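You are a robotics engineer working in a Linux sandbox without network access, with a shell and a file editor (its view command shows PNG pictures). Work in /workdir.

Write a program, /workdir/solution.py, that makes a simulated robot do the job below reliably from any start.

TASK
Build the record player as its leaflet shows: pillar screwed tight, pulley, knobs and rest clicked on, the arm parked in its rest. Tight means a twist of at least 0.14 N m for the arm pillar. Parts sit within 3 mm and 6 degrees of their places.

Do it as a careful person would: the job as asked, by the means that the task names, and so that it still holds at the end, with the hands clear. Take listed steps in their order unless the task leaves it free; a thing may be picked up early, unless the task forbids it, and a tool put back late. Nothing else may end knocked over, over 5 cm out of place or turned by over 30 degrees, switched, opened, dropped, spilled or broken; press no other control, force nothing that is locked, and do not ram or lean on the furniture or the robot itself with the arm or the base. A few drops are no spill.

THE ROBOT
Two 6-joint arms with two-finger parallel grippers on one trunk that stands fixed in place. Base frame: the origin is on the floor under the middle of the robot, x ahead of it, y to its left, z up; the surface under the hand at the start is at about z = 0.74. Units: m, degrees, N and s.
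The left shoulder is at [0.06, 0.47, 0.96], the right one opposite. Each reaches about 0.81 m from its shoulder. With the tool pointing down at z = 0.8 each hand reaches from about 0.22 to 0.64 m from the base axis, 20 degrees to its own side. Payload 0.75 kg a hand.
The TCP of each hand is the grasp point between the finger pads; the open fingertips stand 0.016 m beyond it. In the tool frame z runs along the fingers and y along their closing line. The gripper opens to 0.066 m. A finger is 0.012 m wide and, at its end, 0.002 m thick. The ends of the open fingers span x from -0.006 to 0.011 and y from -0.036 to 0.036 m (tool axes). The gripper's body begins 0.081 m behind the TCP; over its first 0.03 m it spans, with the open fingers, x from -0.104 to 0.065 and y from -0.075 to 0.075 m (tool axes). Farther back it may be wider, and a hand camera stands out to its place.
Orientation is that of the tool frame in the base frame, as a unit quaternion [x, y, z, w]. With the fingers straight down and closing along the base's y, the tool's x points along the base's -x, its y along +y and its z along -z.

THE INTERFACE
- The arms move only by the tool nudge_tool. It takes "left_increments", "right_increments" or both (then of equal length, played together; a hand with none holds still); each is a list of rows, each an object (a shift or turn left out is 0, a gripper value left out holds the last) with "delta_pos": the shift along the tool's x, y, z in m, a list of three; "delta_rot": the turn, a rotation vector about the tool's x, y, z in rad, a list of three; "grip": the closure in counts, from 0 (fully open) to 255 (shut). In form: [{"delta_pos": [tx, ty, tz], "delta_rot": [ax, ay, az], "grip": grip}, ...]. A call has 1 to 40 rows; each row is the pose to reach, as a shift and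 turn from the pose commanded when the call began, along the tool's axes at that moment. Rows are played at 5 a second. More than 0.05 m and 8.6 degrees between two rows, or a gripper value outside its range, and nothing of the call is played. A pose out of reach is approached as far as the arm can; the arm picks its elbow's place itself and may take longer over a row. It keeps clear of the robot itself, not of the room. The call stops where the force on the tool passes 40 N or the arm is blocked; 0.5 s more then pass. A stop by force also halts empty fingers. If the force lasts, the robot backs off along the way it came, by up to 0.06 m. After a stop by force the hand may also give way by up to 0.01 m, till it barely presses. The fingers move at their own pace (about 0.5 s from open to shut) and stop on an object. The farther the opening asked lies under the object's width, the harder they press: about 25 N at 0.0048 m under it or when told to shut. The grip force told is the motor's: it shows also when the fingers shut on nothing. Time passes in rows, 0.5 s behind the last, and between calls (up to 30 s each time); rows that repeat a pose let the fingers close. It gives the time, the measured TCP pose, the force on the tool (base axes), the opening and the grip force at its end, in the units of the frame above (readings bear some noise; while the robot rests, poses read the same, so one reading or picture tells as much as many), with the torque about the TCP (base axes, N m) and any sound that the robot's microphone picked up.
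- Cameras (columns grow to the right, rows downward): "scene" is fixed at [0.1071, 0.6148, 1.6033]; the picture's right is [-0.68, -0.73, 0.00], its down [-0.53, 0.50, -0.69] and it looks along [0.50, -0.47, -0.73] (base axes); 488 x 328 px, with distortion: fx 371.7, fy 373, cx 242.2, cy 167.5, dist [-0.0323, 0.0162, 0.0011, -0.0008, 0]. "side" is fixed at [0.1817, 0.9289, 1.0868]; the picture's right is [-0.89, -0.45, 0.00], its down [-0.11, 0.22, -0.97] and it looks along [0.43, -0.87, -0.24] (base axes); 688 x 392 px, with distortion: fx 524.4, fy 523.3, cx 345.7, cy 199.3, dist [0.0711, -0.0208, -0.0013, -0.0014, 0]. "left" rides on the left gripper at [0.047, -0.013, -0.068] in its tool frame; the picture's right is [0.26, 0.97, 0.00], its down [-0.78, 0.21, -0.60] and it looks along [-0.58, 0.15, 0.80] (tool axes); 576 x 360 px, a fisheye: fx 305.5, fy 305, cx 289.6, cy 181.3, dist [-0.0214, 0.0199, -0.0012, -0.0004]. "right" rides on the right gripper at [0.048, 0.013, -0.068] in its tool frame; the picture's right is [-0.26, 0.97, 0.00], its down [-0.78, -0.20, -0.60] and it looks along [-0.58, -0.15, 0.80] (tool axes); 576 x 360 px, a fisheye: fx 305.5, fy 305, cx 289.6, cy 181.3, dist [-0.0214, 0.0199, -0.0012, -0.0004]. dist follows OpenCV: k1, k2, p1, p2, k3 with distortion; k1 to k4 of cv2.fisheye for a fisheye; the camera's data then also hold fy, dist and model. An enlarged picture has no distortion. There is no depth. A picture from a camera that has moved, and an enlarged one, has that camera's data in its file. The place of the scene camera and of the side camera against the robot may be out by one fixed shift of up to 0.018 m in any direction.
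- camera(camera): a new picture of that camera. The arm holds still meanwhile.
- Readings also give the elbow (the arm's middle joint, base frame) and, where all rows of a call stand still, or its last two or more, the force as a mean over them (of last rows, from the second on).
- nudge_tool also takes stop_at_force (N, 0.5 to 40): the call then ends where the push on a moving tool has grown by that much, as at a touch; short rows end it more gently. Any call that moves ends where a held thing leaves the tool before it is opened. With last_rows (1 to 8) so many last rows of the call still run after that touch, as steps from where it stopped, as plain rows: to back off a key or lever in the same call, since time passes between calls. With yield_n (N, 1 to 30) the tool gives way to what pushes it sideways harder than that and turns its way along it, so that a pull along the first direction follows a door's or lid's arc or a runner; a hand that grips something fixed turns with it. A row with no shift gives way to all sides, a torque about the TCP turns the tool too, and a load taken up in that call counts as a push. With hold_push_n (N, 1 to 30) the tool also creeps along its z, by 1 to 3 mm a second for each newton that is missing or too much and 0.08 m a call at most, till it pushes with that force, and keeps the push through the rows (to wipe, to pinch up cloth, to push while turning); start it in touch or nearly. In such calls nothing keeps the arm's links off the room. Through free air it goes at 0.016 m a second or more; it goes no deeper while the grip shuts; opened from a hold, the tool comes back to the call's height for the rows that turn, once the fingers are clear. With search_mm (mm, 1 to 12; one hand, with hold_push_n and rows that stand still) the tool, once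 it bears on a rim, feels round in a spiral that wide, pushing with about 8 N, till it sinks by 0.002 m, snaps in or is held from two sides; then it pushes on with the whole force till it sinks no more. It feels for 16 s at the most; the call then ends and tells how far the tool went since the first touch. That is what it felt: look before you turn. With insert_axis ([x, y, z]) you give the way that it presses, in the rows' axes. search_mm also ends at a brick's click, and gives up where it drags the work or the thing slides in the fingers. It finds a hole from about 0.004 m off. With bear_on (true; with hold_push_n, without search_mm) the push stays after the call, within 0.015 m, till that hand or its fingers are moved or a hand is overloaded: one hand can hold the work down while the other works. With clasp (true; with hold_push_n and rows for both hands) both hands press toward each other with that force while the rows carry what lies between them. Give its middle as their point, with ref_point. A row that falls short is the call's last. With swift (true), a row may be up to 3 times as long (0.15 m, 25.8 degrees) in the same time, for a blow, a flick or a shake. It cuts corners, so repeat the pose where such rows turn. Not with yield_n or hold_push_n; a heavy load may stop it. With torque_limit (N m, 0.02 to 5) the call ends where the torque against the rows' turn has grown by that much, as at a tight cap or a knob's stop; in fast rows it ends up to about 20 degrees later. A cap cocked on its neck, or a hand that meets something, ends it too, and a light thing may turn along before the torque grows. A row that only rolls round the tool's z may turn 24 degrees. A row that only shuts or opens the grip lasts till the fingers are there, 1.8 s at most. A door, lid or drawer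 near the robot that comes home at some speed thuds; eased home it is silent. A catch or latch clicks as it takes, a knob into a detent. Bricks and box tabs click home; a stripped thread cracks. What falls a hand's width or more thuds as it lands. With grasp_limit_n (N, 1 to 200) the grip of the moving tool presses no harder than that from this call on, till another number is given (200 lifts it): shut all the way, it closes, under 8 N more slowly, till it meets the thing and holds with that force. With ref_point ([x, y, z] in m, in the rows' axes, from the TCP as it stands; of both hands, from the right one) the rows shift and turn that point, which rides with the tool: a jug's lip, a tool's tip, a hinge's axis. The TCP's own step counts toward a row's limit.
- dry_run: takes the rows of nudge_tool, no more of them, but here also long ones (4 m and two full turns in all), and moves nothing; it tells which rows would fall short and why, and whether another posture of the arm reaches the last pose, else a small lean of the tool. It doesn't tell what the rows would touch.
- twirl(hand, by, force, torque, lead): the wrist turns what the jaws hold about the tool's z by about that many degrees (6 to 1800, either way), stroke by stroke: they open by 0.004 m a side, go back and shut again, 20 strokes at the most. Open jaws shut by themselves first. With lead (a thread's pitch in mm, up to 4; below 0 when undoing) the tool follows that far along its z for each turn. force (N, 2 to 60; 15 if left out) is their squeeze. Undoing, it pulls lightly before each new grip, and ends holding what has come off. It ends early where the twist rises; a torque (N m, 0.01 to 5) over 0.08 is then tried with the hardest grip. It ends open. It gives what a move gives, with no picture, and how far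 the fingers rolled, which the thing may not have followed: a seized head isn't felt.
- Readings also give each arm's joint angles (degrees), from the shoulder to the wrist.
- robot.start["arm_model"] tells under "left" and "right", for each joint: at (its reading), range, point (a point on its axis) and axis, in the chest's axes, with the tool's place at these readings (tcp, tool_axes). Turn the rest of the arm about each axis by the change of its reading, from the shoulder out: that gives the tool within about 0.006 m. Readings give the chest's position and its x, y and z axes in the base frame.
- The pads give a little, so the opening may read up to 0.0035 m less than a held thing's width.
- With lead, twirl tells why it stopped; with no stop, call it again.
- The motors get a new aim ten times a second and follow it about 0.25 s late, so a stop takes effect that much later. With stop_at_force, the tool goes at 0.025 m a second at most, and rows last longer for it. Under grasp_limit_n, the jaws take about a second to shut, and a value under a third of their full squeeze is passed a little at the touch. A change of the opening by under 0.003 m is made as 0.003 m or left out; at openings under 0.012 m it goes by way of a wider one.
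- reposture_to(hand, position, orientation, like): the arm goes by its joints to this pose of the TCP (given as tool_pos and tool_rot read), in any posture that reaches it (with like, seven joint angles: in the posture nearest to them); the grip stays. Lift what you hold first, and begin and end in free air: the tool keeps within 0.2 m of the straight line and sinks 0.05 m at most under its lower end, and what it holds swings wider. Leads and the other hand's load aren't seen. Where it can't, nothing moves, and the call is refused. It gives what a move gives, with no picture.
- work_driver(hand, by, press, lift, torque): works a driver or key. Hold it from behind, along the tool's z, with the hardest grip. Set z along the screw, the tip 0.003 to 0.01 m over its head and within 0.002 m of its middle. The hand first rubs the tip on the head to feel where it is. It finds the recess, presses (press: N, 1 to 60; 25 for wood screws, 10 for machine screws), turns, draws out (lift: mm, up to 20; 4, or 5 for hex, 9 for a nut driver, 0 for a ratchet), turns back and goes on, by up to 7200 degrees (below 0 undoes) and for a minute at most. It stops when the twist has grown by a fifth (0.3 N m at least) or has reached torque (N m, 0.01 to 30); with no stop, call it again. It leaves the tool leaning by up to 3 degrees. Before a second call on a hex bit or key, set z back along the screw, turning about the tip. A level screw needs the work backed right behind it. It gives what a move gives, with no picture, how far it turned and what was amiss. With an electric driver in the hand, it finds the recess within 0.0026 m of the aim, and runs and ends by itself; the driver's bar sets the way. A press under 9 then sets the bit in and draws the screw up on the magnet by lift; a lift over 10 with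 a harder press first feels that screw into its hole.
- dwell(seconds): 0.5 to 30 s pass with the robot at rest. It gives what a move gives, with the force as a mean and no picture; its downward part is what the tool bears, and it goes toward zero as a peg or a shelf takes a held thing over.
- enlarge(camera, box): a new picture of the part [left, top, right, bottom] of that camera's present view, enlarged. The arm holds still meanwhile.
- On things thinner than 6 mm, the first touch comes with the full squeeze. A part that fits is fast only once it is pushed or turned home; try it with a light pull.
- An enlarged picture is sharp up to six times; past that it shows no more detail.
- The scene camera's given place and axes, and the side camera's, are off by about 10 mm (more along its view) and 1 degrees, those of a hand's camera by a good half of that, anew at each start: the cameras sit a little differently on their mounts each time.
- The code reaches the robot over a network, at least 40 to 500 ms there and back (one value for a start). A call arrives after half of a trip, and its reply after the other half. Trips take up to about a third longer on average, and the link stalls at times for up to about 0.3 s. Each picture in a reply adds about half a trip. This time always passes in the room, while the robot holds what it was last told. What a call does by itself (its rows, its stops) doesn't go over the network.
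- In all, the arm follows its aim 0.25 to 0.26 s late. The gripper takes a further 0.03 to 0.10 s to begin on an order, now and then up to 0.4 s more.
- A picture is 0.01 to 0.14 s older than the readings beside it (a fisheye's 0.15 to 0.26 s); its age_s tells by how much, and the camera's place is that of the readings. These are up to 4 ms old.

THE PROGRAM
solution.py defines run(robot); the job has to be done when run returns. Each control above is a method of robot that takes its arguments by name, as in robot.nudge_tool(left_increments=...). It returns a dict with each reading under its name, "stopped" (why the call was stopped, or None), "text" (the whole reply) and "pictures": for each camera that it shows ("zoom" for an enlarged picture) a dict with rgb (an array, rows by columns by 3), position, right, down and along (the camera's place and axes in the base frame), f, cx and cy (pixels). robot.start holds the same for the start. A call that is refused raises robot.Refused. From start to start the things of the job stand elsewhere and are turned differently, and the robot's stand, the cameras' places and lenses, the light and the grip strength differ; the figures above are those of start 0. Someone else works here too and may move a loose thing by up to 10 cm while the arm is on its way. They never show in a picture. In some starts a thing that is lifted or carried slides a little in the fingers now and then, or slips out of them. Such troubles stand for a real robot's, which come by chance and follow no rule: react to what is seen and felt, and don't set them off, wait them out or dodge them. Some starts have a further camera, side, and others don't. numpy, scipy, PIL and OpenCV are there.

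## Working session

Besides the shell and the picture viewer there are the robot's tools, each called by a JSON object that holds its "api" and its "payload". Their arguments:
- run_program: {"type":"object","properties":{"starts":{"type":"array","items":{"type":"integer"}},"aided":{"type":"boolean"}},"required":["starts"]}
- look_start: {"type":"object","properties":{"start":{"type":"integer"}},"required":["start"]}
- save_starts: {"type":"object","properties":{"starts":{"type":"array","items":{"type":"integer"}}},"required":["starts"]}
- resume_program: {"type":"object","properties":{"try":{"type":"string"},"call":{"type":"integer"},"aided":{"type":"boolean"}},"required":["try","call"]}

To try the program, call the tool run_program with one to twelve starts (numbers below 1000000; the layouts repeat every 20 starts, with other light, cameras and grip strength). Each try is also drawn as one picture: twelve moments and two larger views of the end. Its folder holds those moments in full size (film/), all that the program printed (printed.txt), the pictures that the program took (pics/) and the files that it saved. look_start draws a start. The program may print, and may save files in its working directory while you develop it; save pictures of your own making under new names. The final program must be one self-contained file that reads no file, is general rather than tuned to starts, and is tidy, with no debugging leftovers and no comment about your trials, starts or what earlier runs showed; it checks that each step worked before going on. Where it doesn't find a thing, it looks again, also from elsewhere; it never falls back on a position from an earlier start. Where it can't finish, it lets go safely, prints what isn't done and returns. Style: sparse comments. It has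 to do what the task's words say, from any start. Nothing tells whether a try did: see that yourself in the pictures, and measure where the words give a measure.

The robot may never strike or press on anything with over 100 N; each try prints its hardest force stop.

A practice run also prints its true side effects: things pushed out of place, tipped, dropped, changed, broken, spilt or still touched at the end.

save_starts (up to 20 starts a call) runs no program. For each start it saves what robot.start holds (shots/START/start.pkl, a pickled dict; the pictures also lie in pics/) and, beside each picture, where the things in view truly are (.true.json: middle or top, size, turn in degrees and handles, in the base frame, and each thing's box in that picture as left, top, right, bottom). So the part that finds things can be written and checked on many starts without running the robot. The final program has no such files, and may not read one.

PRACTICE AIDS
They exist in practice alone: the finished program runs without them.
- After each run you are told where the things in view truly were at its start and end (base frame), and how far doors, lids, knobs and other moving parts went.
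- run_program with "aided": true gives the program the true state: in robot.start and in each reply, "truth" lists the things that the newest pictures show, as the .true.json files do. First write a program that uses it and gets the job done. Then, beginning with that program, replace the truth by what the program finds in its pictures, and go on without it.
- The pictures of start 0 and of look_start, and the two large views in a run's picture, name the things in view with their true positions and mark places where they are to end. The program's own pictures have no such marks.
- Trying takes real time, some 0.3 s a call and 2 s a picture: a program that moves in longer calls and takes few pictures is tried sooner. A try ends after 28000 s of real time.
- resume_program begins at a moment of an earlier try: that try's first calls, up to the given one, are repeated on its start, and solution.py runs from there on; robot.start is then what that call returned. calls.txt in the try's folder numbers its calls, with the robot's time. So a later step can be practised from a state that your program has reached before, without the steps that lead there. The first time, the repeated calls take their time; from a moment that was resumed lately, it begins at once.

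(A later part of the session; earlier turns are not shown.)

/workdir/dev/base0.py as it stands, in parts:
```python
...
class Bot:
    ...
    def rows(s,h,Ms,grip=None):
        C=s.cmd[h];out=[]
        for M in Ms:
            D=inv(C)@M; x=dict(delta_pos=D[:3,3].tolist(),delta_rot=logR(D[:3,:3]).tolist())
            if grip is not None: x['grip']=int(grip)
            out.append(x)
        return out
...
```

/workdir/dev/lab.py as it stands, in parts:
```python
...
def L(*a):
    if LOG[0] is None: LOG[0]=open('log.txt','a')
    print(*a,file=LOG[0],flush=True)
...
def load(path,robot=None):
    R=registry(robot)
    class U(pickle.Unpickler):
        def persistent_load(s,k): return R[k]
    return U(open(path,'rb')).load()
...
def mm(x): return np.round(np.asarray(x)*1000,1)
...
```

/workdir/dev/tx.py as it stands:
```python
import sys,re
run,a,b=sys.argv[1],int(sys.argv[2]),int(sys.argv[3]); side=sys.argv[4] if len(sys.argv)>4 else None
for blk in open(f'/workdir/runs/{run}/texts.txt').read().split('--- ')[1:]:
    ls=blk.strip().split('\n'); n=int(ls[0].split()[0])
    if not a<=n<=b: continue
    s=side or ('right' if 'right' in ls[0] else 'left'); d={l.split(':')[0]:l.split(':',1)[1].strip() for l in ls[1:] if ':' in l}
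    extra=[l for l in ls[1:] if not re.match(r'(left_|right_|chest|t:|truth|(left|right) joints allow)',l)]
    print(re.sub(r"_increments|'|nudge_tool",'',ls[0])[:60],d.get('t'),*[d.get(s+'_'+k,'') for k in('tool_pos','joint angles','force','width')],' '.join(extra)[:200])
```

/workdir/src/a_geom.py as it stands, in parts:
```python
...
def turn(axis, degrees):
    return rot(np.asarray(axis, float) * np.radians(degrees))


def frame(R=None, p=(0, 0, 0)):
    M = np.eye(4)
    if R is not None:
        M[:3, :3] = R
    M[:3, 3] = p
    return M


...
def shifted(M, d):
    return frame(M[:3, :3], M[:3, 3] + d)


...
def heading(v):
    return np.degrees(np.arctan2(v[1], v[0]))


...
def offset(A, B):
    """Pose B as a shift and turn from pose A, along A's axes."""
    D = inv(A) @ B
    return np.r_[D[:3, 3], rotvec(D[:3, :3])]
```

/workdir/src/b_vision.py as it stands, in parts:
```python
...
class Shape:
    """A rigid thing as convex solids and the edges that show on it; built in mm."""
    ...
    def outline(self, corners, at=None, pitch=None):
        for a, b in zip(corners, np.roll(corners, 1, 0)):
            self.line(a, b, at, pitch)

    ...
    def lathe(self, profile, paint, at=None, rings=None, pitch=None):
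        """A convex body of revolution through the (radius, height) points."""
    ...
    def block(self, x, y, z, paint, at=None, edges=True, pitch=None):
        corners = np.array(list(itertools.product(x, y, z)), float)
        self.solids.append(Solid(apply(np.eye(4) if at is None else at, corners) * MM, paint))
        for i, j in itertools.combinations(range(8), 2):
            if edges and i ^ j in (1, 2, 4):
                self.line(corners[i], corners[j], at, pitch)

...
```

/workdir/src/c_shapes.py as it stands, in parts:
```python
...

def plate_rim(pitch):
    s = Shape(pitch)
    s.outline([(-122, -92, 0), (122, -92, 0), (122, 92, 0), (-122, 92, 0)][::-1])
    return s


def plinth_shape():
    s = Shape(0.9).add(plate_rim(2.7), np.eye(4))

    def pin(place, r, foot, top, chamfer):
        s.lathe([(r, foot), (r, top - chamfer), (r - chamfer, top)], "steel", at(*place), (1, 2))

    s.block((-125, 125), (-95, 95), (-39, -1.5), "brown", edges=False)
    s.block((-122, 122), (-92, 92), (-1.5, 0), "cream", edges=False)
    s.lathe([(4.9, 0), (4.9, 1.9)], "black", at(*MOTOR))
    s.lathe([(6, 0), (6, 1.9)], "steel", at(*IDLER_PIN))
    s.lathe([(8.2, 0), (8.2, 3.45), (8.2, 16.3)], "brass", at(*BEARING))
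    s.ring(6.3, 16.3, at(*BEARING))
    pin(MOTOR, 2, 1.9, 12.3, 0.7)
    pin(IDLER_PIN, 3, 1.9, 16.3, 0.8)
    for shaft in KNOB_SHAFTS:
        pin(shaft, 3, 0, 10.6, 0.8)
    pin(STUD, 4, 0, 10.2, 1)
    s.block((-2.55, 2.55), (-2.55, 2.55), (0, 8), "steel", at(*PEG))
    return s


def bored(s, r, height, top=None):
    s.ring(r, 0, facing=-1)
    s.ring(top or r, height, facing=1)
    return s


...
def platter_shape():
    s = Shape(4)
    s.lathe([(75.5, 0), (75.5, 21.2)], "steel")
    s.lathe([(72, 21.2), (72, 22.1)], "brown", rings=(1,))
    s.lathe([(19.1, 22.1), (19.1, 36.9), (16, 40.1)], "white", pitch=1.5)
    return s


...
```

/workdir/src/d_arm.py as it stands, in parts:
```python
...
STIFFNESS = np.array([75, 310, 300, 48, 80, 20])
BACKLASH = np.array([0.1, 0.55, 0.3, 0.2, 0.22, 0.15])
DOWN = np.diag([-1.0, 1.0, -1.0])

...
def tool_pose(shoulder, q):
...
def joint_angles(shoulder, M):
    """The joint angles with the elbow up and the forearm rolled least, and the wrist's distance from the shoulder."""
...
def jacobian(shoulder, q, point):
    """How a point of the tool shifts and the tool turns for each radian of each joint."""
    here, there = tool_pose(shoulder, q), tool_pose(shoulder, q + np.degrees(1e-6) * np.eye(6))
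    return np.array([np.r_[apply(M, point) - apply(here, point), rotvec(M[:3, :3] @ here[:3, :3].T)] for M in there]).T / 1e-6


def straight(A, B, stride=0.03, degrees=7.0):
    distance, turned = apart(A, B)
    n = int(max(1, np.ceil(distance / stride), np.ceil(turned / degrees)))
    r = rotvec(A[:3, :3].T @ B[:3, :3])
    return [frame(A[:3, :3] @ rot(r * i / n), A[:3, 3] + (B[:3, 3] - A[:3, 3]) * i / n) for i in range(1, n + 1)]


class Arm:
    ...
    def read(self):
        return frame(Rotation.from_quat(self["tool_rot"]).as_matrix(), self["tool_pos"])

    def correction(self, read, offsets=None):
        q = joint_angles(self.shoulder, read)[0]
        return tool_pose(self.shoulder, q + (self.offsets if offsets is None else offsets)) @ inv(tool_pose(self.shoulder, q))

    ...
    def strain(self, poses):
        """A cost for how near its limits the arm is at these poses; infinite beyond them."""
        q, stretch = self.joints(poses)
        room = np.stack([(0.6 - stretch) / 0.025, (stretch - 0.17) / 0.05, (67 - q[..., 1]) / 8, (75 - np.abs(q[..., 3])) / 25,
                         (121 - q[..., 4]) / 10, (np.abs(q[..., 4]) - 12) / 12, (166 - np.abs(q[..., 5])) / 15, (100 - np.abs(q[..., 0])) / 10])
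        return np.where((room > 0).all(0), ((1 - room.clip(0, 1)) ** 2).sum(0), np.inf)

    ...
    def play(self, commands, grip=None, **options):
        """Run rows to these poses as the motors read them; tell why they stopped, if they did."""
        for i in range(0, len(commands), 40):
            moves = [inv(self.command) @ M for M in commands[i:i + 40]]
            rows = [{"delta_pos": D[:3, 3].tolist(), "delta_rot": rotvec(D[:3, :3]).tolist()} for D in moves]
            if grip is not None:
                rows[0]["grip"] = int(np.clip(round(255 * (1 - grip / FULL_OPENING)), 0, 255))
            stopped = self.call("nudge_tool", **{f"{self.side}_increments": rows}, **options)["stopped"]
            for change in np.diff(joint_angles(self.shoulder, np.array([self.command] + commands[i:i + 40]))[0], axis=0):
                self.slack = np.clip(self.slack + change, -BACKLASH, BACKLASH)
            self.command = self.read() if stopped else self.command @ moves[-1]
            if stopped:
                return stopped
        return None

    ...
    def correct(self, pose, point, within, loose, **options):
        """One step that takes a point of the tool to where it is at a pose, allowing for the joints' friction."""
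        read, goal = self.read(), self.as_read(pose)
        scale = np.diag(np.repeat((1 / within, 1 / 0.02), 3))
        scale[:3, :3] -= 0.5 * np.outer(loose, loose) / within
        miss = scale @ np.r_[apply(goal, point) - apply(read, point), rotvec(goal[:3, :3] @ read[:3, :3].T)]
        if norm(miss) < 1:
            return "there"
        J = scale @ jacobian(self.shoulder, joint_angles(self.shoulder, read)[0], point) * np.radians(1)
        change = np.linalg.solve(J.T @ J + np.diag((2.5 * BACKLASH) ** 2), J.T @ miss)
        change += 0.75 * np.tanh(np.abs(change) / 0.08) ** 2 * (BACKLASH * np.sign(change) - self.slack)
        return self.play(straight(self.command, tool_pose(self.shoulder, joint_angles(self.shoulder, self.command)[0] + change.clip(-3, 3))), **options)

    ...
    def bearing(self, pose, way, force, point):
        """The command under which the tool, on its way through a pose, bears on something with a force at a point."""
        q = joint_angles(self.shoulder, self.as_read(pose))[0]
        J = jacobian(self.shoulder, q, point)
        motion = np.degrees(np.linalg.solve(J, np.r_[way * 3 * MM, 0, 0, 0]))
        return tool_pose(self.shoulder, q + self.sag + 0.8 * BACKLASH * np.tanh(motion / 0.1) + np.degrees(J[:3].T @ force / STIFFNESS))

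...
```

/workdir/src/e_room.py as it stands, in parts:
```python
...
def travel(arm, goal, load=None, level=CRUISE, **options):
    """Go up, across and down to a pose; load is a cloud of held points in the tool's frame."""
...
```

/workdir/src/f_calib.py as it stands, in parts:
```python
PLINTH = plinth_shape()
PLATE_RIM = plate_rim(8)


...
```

View /workdir/pics/m.png

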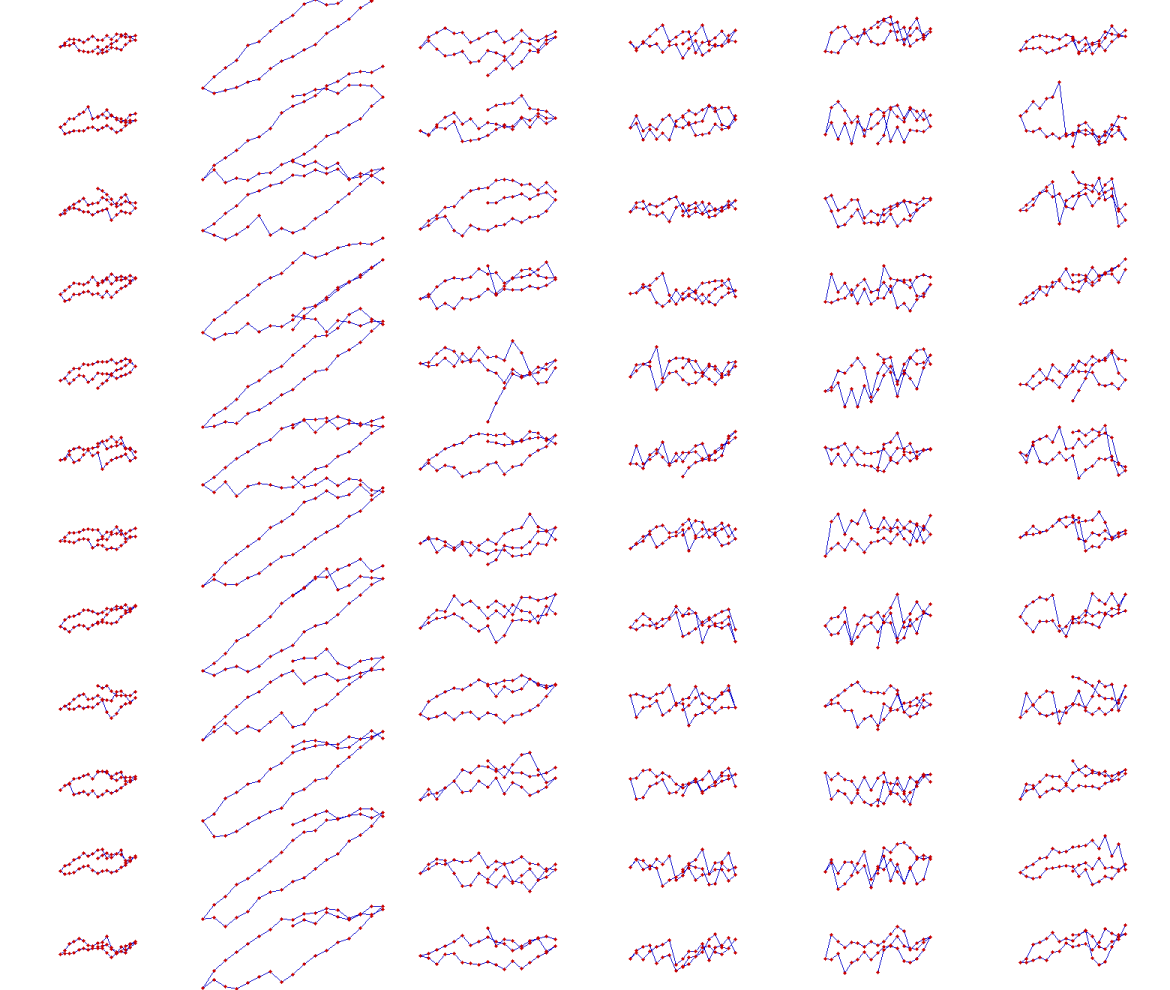

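```bash
cd /workdir; head -c 700 runs/016_start0/calls.txt; cat > dev/c2.py <<'E'
exec(open('/workdir/dev/lab.py').read())
np.set_printoptions(precision=2)
for n in (0,2,6,7):
    rec=pickle.load(open(f'runs/016_start{n}/rec.pkl','rb'))
    for p in dict.fromkeys(r[1] for r in rec):
        T=[r for r in rec if r[1]==p and r[2]=='tri']; side=T[0][0]; sh=np.array([0.06,0.47*(1 if side=='left' else -1),0.96]); p=np.array(p)
        tilt={0.42:5,0.55:25,0.33:0}[p[0]]; P=frame(turn(EZ,heading(p-sh))@turn(EY,-tilt)@DOWN,p); q0=joint_angles(sh,P)[0]
        X=np.array([offset(P,tool_pose(sh,q0+r[4])) for r in T]); d=np.r_[np.diff(X[9:25],2,axis=0),np.diff(X[25:],2,axis=0)].std(0)/6**.5
        print(n,side,q0.round(),'pos noise mm',d[:3]*1000,'rot',np.degrees(d[3:]))
E
python dev/c2.py; python dev/tx.py 011_start0 271 292 | cut -c1-150; grep -A4 -E '^--- (440|441|442) ' runs/014_start0/texts.txt | grep -E 'left_tool'; grep -E 'left_tool_rot|left_joint' runs/014_start0/texts.txt | sort | uniq -c
```

```text
1 2.4 s nudge_tool
2 3.3 s nudge_tool
3 4.2 s nudge_tool
4 5.1 s nudge_tool
5 6.0 s nudge_tool
6 6.9 s nudge_tool
7 7.9 s nudge_tool
8 8.8 s nudge_tool
9 9.7 s nudge_tool
10 10.6 s nudge_tool
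11 11.4 s nudge_tool
12 12.3 s nudge_tool
13 13.2 s nudge_tool
14 14.1 s nudge_tool
15 15.0 s nudge_tool
16 16.1 s nudge_tool
17 17.0 s nudge_tool
18 17.9 s nudge_tool
19 18.8 s nudge_tool
20 19.7 s nudge_tool
21 20.6 s nudge_tool
22 21.4 s nudge_tool
23 22.3 s nudge_tool
24 23.3 s nudge_tool
25 24.2 s nudge_tool
26 25.1 s nudge_tool
27 26.0 s nudge_tool
28 26.9 s nudge_tool
29 27.8 s nudge_tool
30 28.6 s nudge_tool
31 29.6 s nudge_tool
32 30.4 s nudge_tool
33 31.3 s nudge_tool
34 32.2 s nudge_tool
35 30 left [-44.  29.  79.  -0.  67.  -0.] pos noise mm [0.46 0.28 0.4 ] rot [0.1  0.12 0.07]
0 right [37. 40. 64. -0. 51. -0.] pos noise mm [0.57 0.45 0.46] rot [0.08 0.16 0.1 ]
0 right [ 32.   1. 121.   0.  58.  -0.] pos noise mm [0.37 0.34 0.36] rot [0.07 0.12 0.14]
2 left [-44.  29.  79.  -0.  67.  -0.] pos noise mm [0.59 0.3  0.44] rot [0.08 0.16 0.05]
2 right [37. 40. 64. -0. 51. -0.] pos noise mm [0.45 0.33 0.4 ] rot [0.1  0.14 0.06]
2 right [ 32.   1. 121.   0.  58.  -0.] pos noise mm [0.4  0.32 0.37] rot [0.09 0.15 0.09]
6 left [-44.  29.  79.  -0.  67.  -0.] pos noise mm [0.36 0.41 0.51] rot [0.1  0.13 0.07]
6 right [37. 40. 64. -0. 51. -0.] pos noise mm [0.46 0.36 0.32] rot [0.07 0.15 0.09]
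6 right [ 32.   1. 121.   0.  58.  -0.] pos noise mm [0.29 0.38 0.34] rot [0.11 0.12 0.09]
7 left [-44.  29.  79.  -0.  67.  -0.] pos noise mm [0.45 0.5  0.45] rot [0.08 0.14 0.03]
7 right [37. 40. 64. -0. 51. -0.] pos noise mm [0.59 0.5  0.47] rot [0.09 0.17 0.1 ]
7 right [ 32.   1. 121.   0.  58.  -0.] pos noise mm [0.49 0.35 0.41] rot [0.1  0.14 0.08]
271  {left: 6} 463.9 [0.323, 0.0822, 0.8302] [58.5, 32.3, 0.0, 88.4, -7.4, 59.7, -6.3] [0.1, 0.6, 1.4] 0.0204 
272  {left: 2} 465.0 [0.3236, 0.0813, 0.825] [58.5, 32.9, 0.0, 88.4, -7.4, 58.9, -6.3] [-0.4, 0.5, 1.9] 0.0204 
273  {left: 1} 465.9 [0.3218, 0.0805, 0.8209] [58.8, 33.2, 0.0, 88.7, -7.4, 58.2, -6.2] [-0.3, -0.9, 1.0] 0.0204 
274  {left: 1} 466.8 [0.3215, 0.0801, 0.8201] [58.8, 33.3, 0.0, 88.8, -7.4, 58.1, -6.1] [0.0, -1.1, 1.4] 0.0204 
275  {left: 1} 467.7 [0.3203, 0.0815, 0.8186] [58.7, 33.5, 0.0, 88.8, -7.0, 58.5, -6.6] [-1.3, 1.6, 0.2] 0.0204 
276  {left: 1} 468.6 [0.3231, 0.0811, 0.8204] [58.6, 33.5, 0.0, 88.4, -7.5, 58.6, -6.7] [-0.9, 1.9, -0.3] 0.0204 
277  {left: 1} 469.5 [0.3236, 0.081, 0.8207] [58.6, 33.5, 0.0, 88.3, -7.5, 58.6, -6.4] [0.2, 0.7, -0.7] 0.0204 
278  {left: 1} 470.4 [0.322, 0.0802, 0.8205] [58.6, 33.5, 0.0, 88.3, -6.9, 58.6, -6.3] [0.2, -0.5, 1.0] 0.0204 
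279  {left: 1} 471.3 [0.3223, 0.0804, 0.8206] [58.6, 33.5, 0.0, 88.4, -7.0, 58.6, -6.4] [1.0, -1.1, -0.8] 0.0204 
280  {left: 1} 472.2 [0.3221, 0.0809, 0.82] [58.8, 33.5, 0.0, 88.5, -7.7, 58.6, -6.3] [0.9, -0.2, -0.7] 0.0204 
281  {left: 4} 473.7 [0.3224, 0.08, 0.8169] [58.8, 33.6, 0.0, 89.0, -7.6, 57.4, -5.9] [-1.8, 2.8, 6.9] 0.0204 
282  {left: 20} 478.4 [0.3219, 0.0808, 0.8107] [58.6, 34.3, 0.0, 89.0, -7.1, 56.9, -6.1] [0.7, -0.2, 0.0] 0.0204 
283  {left: 3} 479.7 [0.3223, 0.0805, 0.8092] [58.6, 34.4, 0.0, 89.2, -7.2, 56.5, -5.9] [-0.3, 0.9, 9.3] 0.0204 
284  {left: 2} 480.8 [0.3224, 0.0805, 0.8092] [58.6, 34.4, 0.0, 89.2, -7.3, 56.5, -5.9] [-2.1, 2.5, 10.8] 0.0204 
285  {left: 2} 481.9 [0.3222, 0.0806, 0.808] [58.6, 34.4, 0.0, 89.4, -7.2, 56.2, -5.9] [-0.8, 2.4, 13.4] 0.0204 heard: snap
286  {left: 4} 483.4 [0.3221, 0.0806, 0.808] [58.6, 34.4, 0.0, 89.5, -7.1, 56.1, -6.0] [-0.6, -1.0, 3.6] 0.0204 
287  {left: 1} 484.5 [0.3224, 0.0798, 0.8079] [58.6, 34.4, 0.0, 89.5, -7.1, 55.8, -6.0] [1.4, -2.0, 0.3] 0.0314 
288  {left: 4} 486.0 [0.3197, 0.0851, 0.8266] [58.6, 32.3, 0.0, 89.2, -7.0, 59.5, -6.3] [0.6, -0.2, -1.3] 0.0314 
289  {left: 18} 490.3 [0.3302, 0.0689, 0.8671] [57.9, 39.4, 0.0, 68.4, -4.6, 83.5, 78.4] [0.7, -0.2, 0.8] 0.066 
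290 enlarge {camera: left, box: [223, 27, 363, 166]} None     3.63 times; it has an f, cx and cy of its own
291  {left: 18} 494.9 [0.3113, 0.0946, 0.8672] [57.8, 21.1, 0.0, 99.8, -4.7, 50.4, -11.4] [-0.4, -0.6, 1.3] 0.066 
292 enlarge {camera: left, box: [219, 25, 358, 163]} None     3.64 times; it has an f, cx and cy of its own
left_tool_pos: [0.3274, 0.4308, 0.9982]
left_tool_rot: [0.167, 0.985, 0.033, -0.011]
left_tool_pos: [0.3274, 0.4308, 0.9982]
left_tool_rot: [0.167, 0.985, 0.033, -0.011]
left_tool_pos: [0.3274, 0.4308, 0.9982]
left_tool_rot: [0.167, 0.985, 0.033, -0.011]
      2 left_joint angles: [11.1, -14.5, 0.0, 117.5, -3.8, 78.4, -7.4]
     22 left_joint angles: [11.1, -14.5, 0.0, 117.6, -3.8, 78.4, -7.4]
      4 left_joint angles: [11.1, -14.6, 0.0, 117.6, -3.8, 78.4, -7.4]
     28 left_tool_rot: [0.167, 0.985, 0.033, -0.011]
```

```bash
cd /workdir; cat > solution.py <<'E'
exec(open('/workdir/dev/exp.py').read())
def run(robot):
    R=dict(robot.start); a=Arm(robot,'left',R); p=np.array((0.42,0.12,0.9)); P=frame(turn(EZ,heading(p-a.shoulder))@turn(EY,-5)@DOWN,p)
    travel(a,P); C=a.command.copy()
    def go(tag,rows,**o):
        a.play([shifted(C,np.array(d)*MM) for d in rows],**o); L(tag,rows[-1],mm(a['tool_pos']-p),a['tool_rot'],a['joint angles'],a['force'])
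    for i in range(5): go('zero',[(0,0,0)])
    for i in range(3): go('zero5',[(0,0,0)]*5)
    for i in range(1,13): go('y.1',[(0,0.1*i,0)])
    for i in range(3,13): go('y.5',[(0,0.5*i,0)]*3)
    for i in range(6): go('back',[(0,-5,0),(0,0,0),(0,6,0),(0,6,0)])
    for i in range(1,9): go('z1',[(0,6,-i)],stop_at_force=20)
E
```

```text
(no output)
```

{"api": "run_program", "payload": {"starts": [0], "aided": true}}

```text
start 0: the program ran to its end; ended at 52 s after 45 calls; force stops 0; side effects: none; picture: runs/017_start0/film.png
truly, at the start (base frame, m): player plinth middle [0.576, 0.053, 0.779], turned -174.0 degrees; idler wheel middle [0.507, 0.289, 0.755], turned 61.0 degrees; turntable platter middle [0.64, 0.3, 0.77], turned -90.0 degrees; tone arm middle [0.643, -0.248, 0.764], turned 100.0 degrees; balance weight middle [0.615, -0.31, 0.762], turned -90.0 degrees; pickup head middle [0.421, -0.281, 0.759], turned -164.0 degrees; motor pulley middle [0.452, 0.328, 0.757], turned 115.0 degrees; arm pillar middle [0.665, -0.347, 0.766], turned 151.0 degrees; arm rest middle [0.643, -0.398, 0.755], turned -90.0 degrees; control knob middle [0.462, 0.385, 0.758], turned -155.0 degrees; control knob middle [0.503, 0.463, 0.758], turned 14.0 degrees; green work board middle [0.585, 0.04, 0.754], turned -90.0 degrees
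truly, at the end (base frame, m): player plinth middle [0.576, 0.053, 0.779], turned -174.0 degrees; idler wheel middle [0.507, 0.289, 0.755], turned 61.0 degrees; turntable platter middle [0.64, 0.3, 0.77], turned -90.0 degrees; tone arm middle [0.643, -0.248, 0.764], turned 100.0 degrees; balance weight middle [0.615, -0.31, 0.762], turned -90.0 degrees; pickup head middle [0.421, -0.281, 0.759], turned -164.0 degrees; motor pulley middle [0.452, 0.328, 0.757], turned 115.0 degrees; arm pillar middle [0.665, -0.347, 0.766], turned 151.0 degrees; arm rest middle [0.643, -0.398, 0.755], turned -90.0 degrees; control knob middle [0.462, 0.385, 0.758], turned -155.0 degrees; control knob middle [0.503, 0.463, 0.758], turned 14.0 degrees; green work board middle [0.585, 0.04, 0.754], turned -90.0 degrees
```

```bash
cd /workdir; cat runs/017_start0/log.txt
```

```text
zero (0, 0, 0) [0.3 3.9 2.3] [ 0.372  0.927 -0.015  0.037] [43.9 29.1  0.  78.7  0.  67.6  0.1] [-2.4  2.   0.4]
zero (0, 0, 0) [0.4 3.8 2.3] [ 0.372  0.927 -0.015  0.037] [43.9 29.1  0.  78.7  0.  67.6  0.1] [-2.   2.3  0.6]
zero (0, 0, 0) [0.5 3.6 2.3] [ 0.372  0.927 -0.015  0.038] [43.9 29.1  0.  78.7  0.  67.6  0.1] [-1.9  1.7  0.3]
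zero (0, 0, 0) [0.2 3.5 2.6] [ 0.373  0.927 -0.015  0.038] [43.9 29.1  0.  78.7  0.  67.6  0.1] [-2.4  2.2  0.9]
zero (0, 0, 0) [0.3 3.4 2.6] [ 0.373  0.927 -0.015  0.038] [43.9 29.1  0.  78.6  0.  67.6  0.1] [-2.   2.5  0.5]
zero5 (0, 0, 0) [0.4 3.2 2.6] [ 0.373  0.927 -0.015  0.038] [43.9 29.2  0.  78.6  0.  67.6  0.1] [-1.9  2.  -1. ]
zero5 (0, 0, 0) [0.5 3.  2.6] [ 0.373  0.927 -0.015  0.038] [43.9 29.2  0.  78.6  0.  67.6  0.1] [-2.2  0.8  0.3]
zero5 (0, 0, 0) [0.6 2.7 2.3] [ 0.373  0.927 -0.016  0.039] [43.9 29.2  0.  78.5  0.  67.6  0.1] [-1.4  1.3  0.3]
y.1 (0, 0.1, 0) [0.6 2.6 2.3] [ 0.373  0.927 -0.016  0.039] [43.9 29.2  0.  78.5  0.  67.6  0.1] [-1.7  1.3  0. ]
y.1 (0, 0.2, 0) [0.7 2.4 2.3] [ 0.373  0.927 -0.016  0.039] [43.9 29.2  0.  78.5  0.  67.5  0.1] [-0.3  0.9  0.1]
y.1 (0, 0.30000000000000004, 0) [0.7 2.3 2.2] [ 0.373  0.927 -0.016  0.039] [43.9 29.2  0.  78.5  0.  67.5  0.1] [-1.8  1.1  1.1]
y.1 (0, 0.4, 0) [0.7 2.3 2.2] [ 0.373  0.927 -0.016  0.039] [43.9 29.2  0.  78.5  0.  67.5  0.1] [-0.4  1.3  0.3]
y.1 (0, 0.5, 0) [0.7 2.2 2.1] [ 0.373  0.927 -0.016  0.039] [43.9 29.3  0.  78.5  0.  67.5  0.1] [-1.1  1.4  0.7]
y.1 (0, 0.6000000000000001, 0) [0.7 2.2 2. ] [ 0.373  0.927 -0.016  0.039] [43.9 29.3  0.  78.5  0.  67.5  0.1] [0.2 0.4 0.1]
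y.1 (0, 0.7000000000000001, 0) [0.6 2.2 1.9] [ 0.373  0.927 -0.016  0.039] [43.9 29.3  0.  78.5  0.  67.5  0.1] [-0.2  0.5  0.7]
y.1 (0, 0.8, 0) [0.6 2.2 1.8] [ 0.373  0.927 -0.016  0.039] [43.9 29.3  0.  78.5  0.  67.5  0.1] [-1.1  0.4  1. ]
y.1 (0, 0.9, 0) [0.6 2.2 1.8] [ 0.373  0.927 -0.016  0.039] [43.9 29.3  0.  78.5  0.  67.5  0.1] [-0.9 -0.3  0. ]
y.1 (0, 1.0, 0) [0.6 2.4 1.9] [ 0.373  0.927 -0.016  0.039] [43.9 29.3  0.  78.5  0.  67.5  0.1] [ 0.2 -0.2  0.2]
y.1 (0, 1.1, 0) [0.5 2.4 1.8] [ 0.373  0.927 -0.016  0.039] [43.9 29.3  0.  78.5  0.  67.5  0.1] [0.1 0.7 0.9]
y.1 (0, 1.2000000000000002, 0) [0.5 2.3 1.7] [ 0.373  0.927 -0.016  0.039] [43.9 29.3  0.  78.5  0.  67.4  0.1] [-0.1  0.5 -0.5]
y.5 (0, 1.5, 0) [0.5 2.4 1.6] [ 0.373  0.927 -0.016  0.039] [43.9 29.3  0.  78.5  0.  67.4  0.1] [ 0.6 -0.4 -0.7]
y.5 (0, 2.0, 0) [0.4 2.4 1.5] [ 0.373  0.927 -0.016  0.039] [43.9 29.3  0.  78.5  0.  67.4  0.1] [0.  0.3 1.1]
y.5 (0, 2.5, 0) [0.4 2.3 1.4] [ 0.373  0.927 -0.016  0.039] [43.9 29.3  0.  78.6  0.  67.4  0. ] [ 0.2 -1.   1.2]
y.5 (0, 3.0, 0) [0.5 2.3 1.3] [ 0.373  0.927 -0.016  0.039] [43.9 29.3  0.  78.6  0.  67.4  0. ] [ 0.5 -0.4 -0.6]
y.5 (0, 3.5, 0) [0.2 2.6 0.8] [ 0.374  0.926 -0.015  0.038] [43.9 29.3  0.  78.7  0.  67.4 -0.1] [ 1.2 -1.4  1.2]
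y.5 (0, 4.0, 0) [-0.2  3.1 -0.6] [ 0.374  0.926 -0.015  0.037] [43.9 29.3  0.  78.9  0.  67.2 -0.1] [ 1.3 -1.3  1.1]
y.5 (0, 4.5, 0) [ 0.4  4.  -0.7] [ 0.374  0.926 -0.015  0.037] [43.8 29.3  0.  78.9  0.  67.2 -0.2] [ 0.4 -1.3 -0.2]
y.5 (0, 5.0, 0) [ 0.3  4.1 -0.8] [ 0.374  0.926 -0.015  0.037] [43.8 29.3  0.  79.   0.  67.2 -0.2] [ 0.8 -0.8 -0.2]
y.5 (0, 5.5, 0) [ 0.3  4.2 -0.9] [ 0.374  0.926 -0.015  0.037] [43.8 29.3  0.  79.   0.  67.2 -0.2] [ 1.7 -1.1 -0.6]
y.5 (0, 6.0, 0) [ 0.3  5.4 -2.2] [ 0.374  0.926 -0.015  0.036] [43.7 29.3  0.  79.3  0.  67.  -0.4] [ 2.2 -1.2  0.4]
back (0, 6, 0) [ 0.2  7.  -4.7] [ 0.374  0.927 -0.013  0.033] [43.6 29.5  0.  79.4  0.  67.1 -0.4] [ 1.7 -3.  -0.1]
back (0, 6, 0) [-0.3  6.3 -5.1] [ 0.374  0.927 -0.013  0.032] [43.7 29.6  0.  79.3  0.  67.1 -0.3] [ 2.6 -3.2  0.1]
back (0, 6, 0) [ 0.3  5.3 -4.4] [ 0.374  0.927 -0.014  0.034] [43.7 29.6  0.  79.2  0.  67.  -0.3] [ 2.9 -2.  -0.2]
back (0, 6, 0) [ 0.5  5.2 -4.5] [ 0.373  0.927 -0.014  0.035] [43.7 29.6  0.  79.2  0.  67.  -0.3] [ 2.4 -2.5  0. ]
back (0, 6, 0) [ 0.5  5.6 -4.9] [ 0.374  0.927 -0.014  0.034] [43.7 29.6  0.  79.2  0.1 67.  -0.3] [ 0.9 -2.1  0.3]
back (0, 6, 0) [ 1.5  4.8 -3.7] [ 0.374  0.927 -0.014  0.034] [43.7 29.8  0.  78.7  0.1 67.3 -0.4] [ 2.5 -1.4  0.2]
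z1 (0, 6, -1) [ 0.7  5.7 -6.1] [ 0.374  0.927 -0.013  0.033] [43.6 29.8  0.  79.2  0.1 66.9 -0.4] [ 3.4 -2.2 -0.3]
z1 (0, 6, -2) [ 0.5  5.9 -6.6] [ 0.374  0.927 -0.013  0.033] [43.6 29.8  0.  79.4  0.1 66.8 -0.4] [ 2.7 -2.2  0.6]
z1 (0, 6, -3) [ 0.5  6.  -6.6] [ 0.374  0.927 -0.013  0.033] [43.6 29.7  0.  79.4  0.1 66.8 -0.4] [ 1.3 -0.8  0.4]
z1 (0, 6, -4) [ 0.8  5.7 -7.2] [ 0.374  0.926 -0.014  0.036] [43.6 29.7  0.  79.5  0.1 66.4 -0.4] [ 1.8 -2.2  0. ]
z1 (0, 6, -5) [ 0.9  5.6 -7.3] [ 0.374  0.926 -0.014  0.036] [43.6 29.7  0.  79.5  0.1 66.4 -0.4] [ 2.1 -1.7  0.5]
z1 (0, 6, -6) [ 0.5  6.1 -8.9] [ 0.374  0.926 -0.014  0.036] [43.6 29.7  0.  79.9  0.1 66.1 -0.4] [ 2.  -1.6  0.6]
z1 (0, 6, -7) [ 0.7  5.9 -9.2] [ 0.374  0.926 -0.015  0.036] [43.6 29.7  0.  80.   0.1 65.9 -0.4] [ 0.8 -1.3  0. ]
z1 (0, 6, -8) [ 0.9  5.7 -9.3] [ 0.374  0.926 -0.015  0.037] [43.6 29.7  0.  80.   0.1 65.7 -0.4] [ 1.5 -1.6  0.5]
```

```bash
cd /workdir; python - <<'E'
p='src/c_shapes.py'; s=open(p).read()
s=s.replace('''def bored(''','''def board_shape():
    """The green board with its holders: a block, a bar, a peg and two rails."""
    s = Shape(1.5)
    s.block((-430, 430), (-165, 165), (-10, 0), "green", edges=False)
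    for x, y, a, b, height in ((270, 76, 15, 15, 14), (270, 0, 14, 3.6, 19), (191, -30, 2.6, 2.6, 6), (338, 31, 2, 12, 3), (362, 31, 2, 12, 3)):
        s.block((x - a, x + a), (y - b, y + b), (0, height), "wood")
    return s


def box_shape(x, y, z):
    s = Shape()
    s.block(x, y, z, None, edges=False)
    return s


def bored(''')
s=s.replace('''def plate_rim(pitch):
    s = Shape(pitch)
    s.outline([(-122, -92, 0), (122, -92, 0), (122, 92, 0), (-122, 92, 0)][::-1])
    return s
''','''def rim(x, y, pitch):
    s = Shape(pitch)
    s.outline([(-x, y, 0), (x, y, 0), (x, -y, 0), (-x, -y, 0)])
    return s
''').replace("plate_rim(2.7)","rim(122, 92, 2.7)")
s=s.replace('''    s.lathe([(72, 21.2), (72, 22.1)], "brown", rings=(1,))
''','''    s.lathe([(72, 21.2), (72, 22.1)], "brown", rings=(1,))
''')
open(p,'w').write(s)
p='src/f_calib.py'; s=open(p).read()
s=s.replace("PLINTH = plinth_shape()\nPLATE_RIM = plate_rim(8)\n","PLATE_RIM = rim(122, 92, 8)\n")
open(p,'w').write(s)

p='src/d_arm.py'; s=open(p).read()
s=s.replace("BACKLASH = np.array([0.1, 0.55, 0.3, 0.2, 0.22, 0.15])\n","")
s=s.replace('''def straight(''','''def backlash(q):
    """How far each joint's command may stray before friction lets it follow, in degrees."""
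    return np.array([0.1, 0.5 + 0.011 * np.clip(q[1], 0, 45), 0.24, 0.1, 0.15, 0.1])


def straight(''')
s=s.replace('''            for change in np.diff(joint_angles(self.shoulder, np.array([self.command] + commands[i:i + 40]))[0], axis=0):
                self.slack = np.clip(self.slack + change, -BACKLASH, BACKLASH)
''','''            path = self.angles(np.array([self.command] + commands[i:i + 40]))
            for q, change in zip(path[1:], np.diff(path, axis=0)):
                self.slack = np.clip(self.slack + change, -backlash(q), backlash(q))
''')
s=s.replace('''        J = scale @ jacobian(self.shoulder, joint_angles(self.shoulder, read)[0], point) * np.radians(1)
        change = np.linalg.solve(J.T @ J + np.diag((2.5 * BACKLASH) ** 2), J.T @ miss)
        change += 0.75 * np.tanh(np.abs(change) / 0.08) ** 2 * (BACKLASH * np.sign(change) - self.slack)
''','''        q = self.angles(read)
        J = scale @ jacobian(self.shoulder, q, point) * np.radians(1)
        change = np.linalg.solve(J.T @ J + np.diag((1 + 2 * backlash(q) * (q[1] > -90)) ** 2), J.T @ miss)
        change += 0.7 * np.tanh(np.abs(change) / 0.08) ** 2 * (backlash(q) * np.sign(change) - self.slack)
'''.replace(" * (q[1] > -90)",""))
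s=s.replace("0.8 * BACKLASH * np.tanh","0.8 * backlash(q) * np.tanh")
s=s.replace('''    def correction(self''','''    def angles(self, read):
        return joint_angles(self.shoulder, read)[0]

    def correction(self''')
import re
body=s[s.index("    def correction(self"):]
body2=re.sub(r"joint_angles\(self\.shoulder, ([a-zA-Z_.]+(?:\([a-z]*\))?)\)\[0\]",r"self.angles(\1)",body)
s=s.replace(body,body2)
s=s.replace("(np.abs(q[..., 4]) - 12) / 12","(q[..., 4] - 12) / 12").replace("(67 - q[..., 1]) / 8","(74 - q[..., 1]) / 10")
open(p,'w').write(s)
E
grep -n "joint_angles\|BACKLASH" src/d_arm.py; python - <<'E'
import pickle,glob
r=pickle.load(open('/workdir/shots/0/start.pkl','rb'))
print([ (j['range']) for j in r['arm_model']['left']['joints']] if 'joints' in r['arm_model']['left'] else r['arm_model']['left'])
E
```

```text
28:def joint_angles(shoulder, M):
81:        return joint_angles(self.shoulder, read)[0]
107:        q, stretch = joint_angles(self.shoulder, poses)
{'at': [41.48, 10.67, 0.0, 83.94, 0.07, 86.24, 41.26], 'range': [[-175.0, 175.0], [-104.0, 70.0], [0.0, 0.0], [2.0, 178.0], [-175.0, 175.0], [-105.0, 126.0], [-175.0, 175.0]], 'point': [[0.06, 0.47, -0.0481], [0.06, 0.47, 0.0], [0.06, 0.47, 0.0], [0.1455, 0.3944, 0.2838], [0.2948, 0.2624, 0.2677], [0.3695, 0.1964, 0.2597], [0.3682, 0.1973, 0.1549]], 'axis': [[0.0, 0.0, -1.0], [0.6624, 0.7492, 0.0], [0.0, 0.0, 0.0], [0.6624, 0.7492, 0.0], [-0.7468, 0.6602, 0.0804], [0.6623, 0.7492, -0.0012], [0.012, -0.009, 0.9999]], 'slides': [False, False, False, False, False, False, False], 'tcp': [0.3672, 0.1982, 0.0599], 'tool_axes': [[-0.9999, 0.0029, 0.0112], [0.003, 1.0, 0.009], [-0.0112, 0.009, -0.9999]]}
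```

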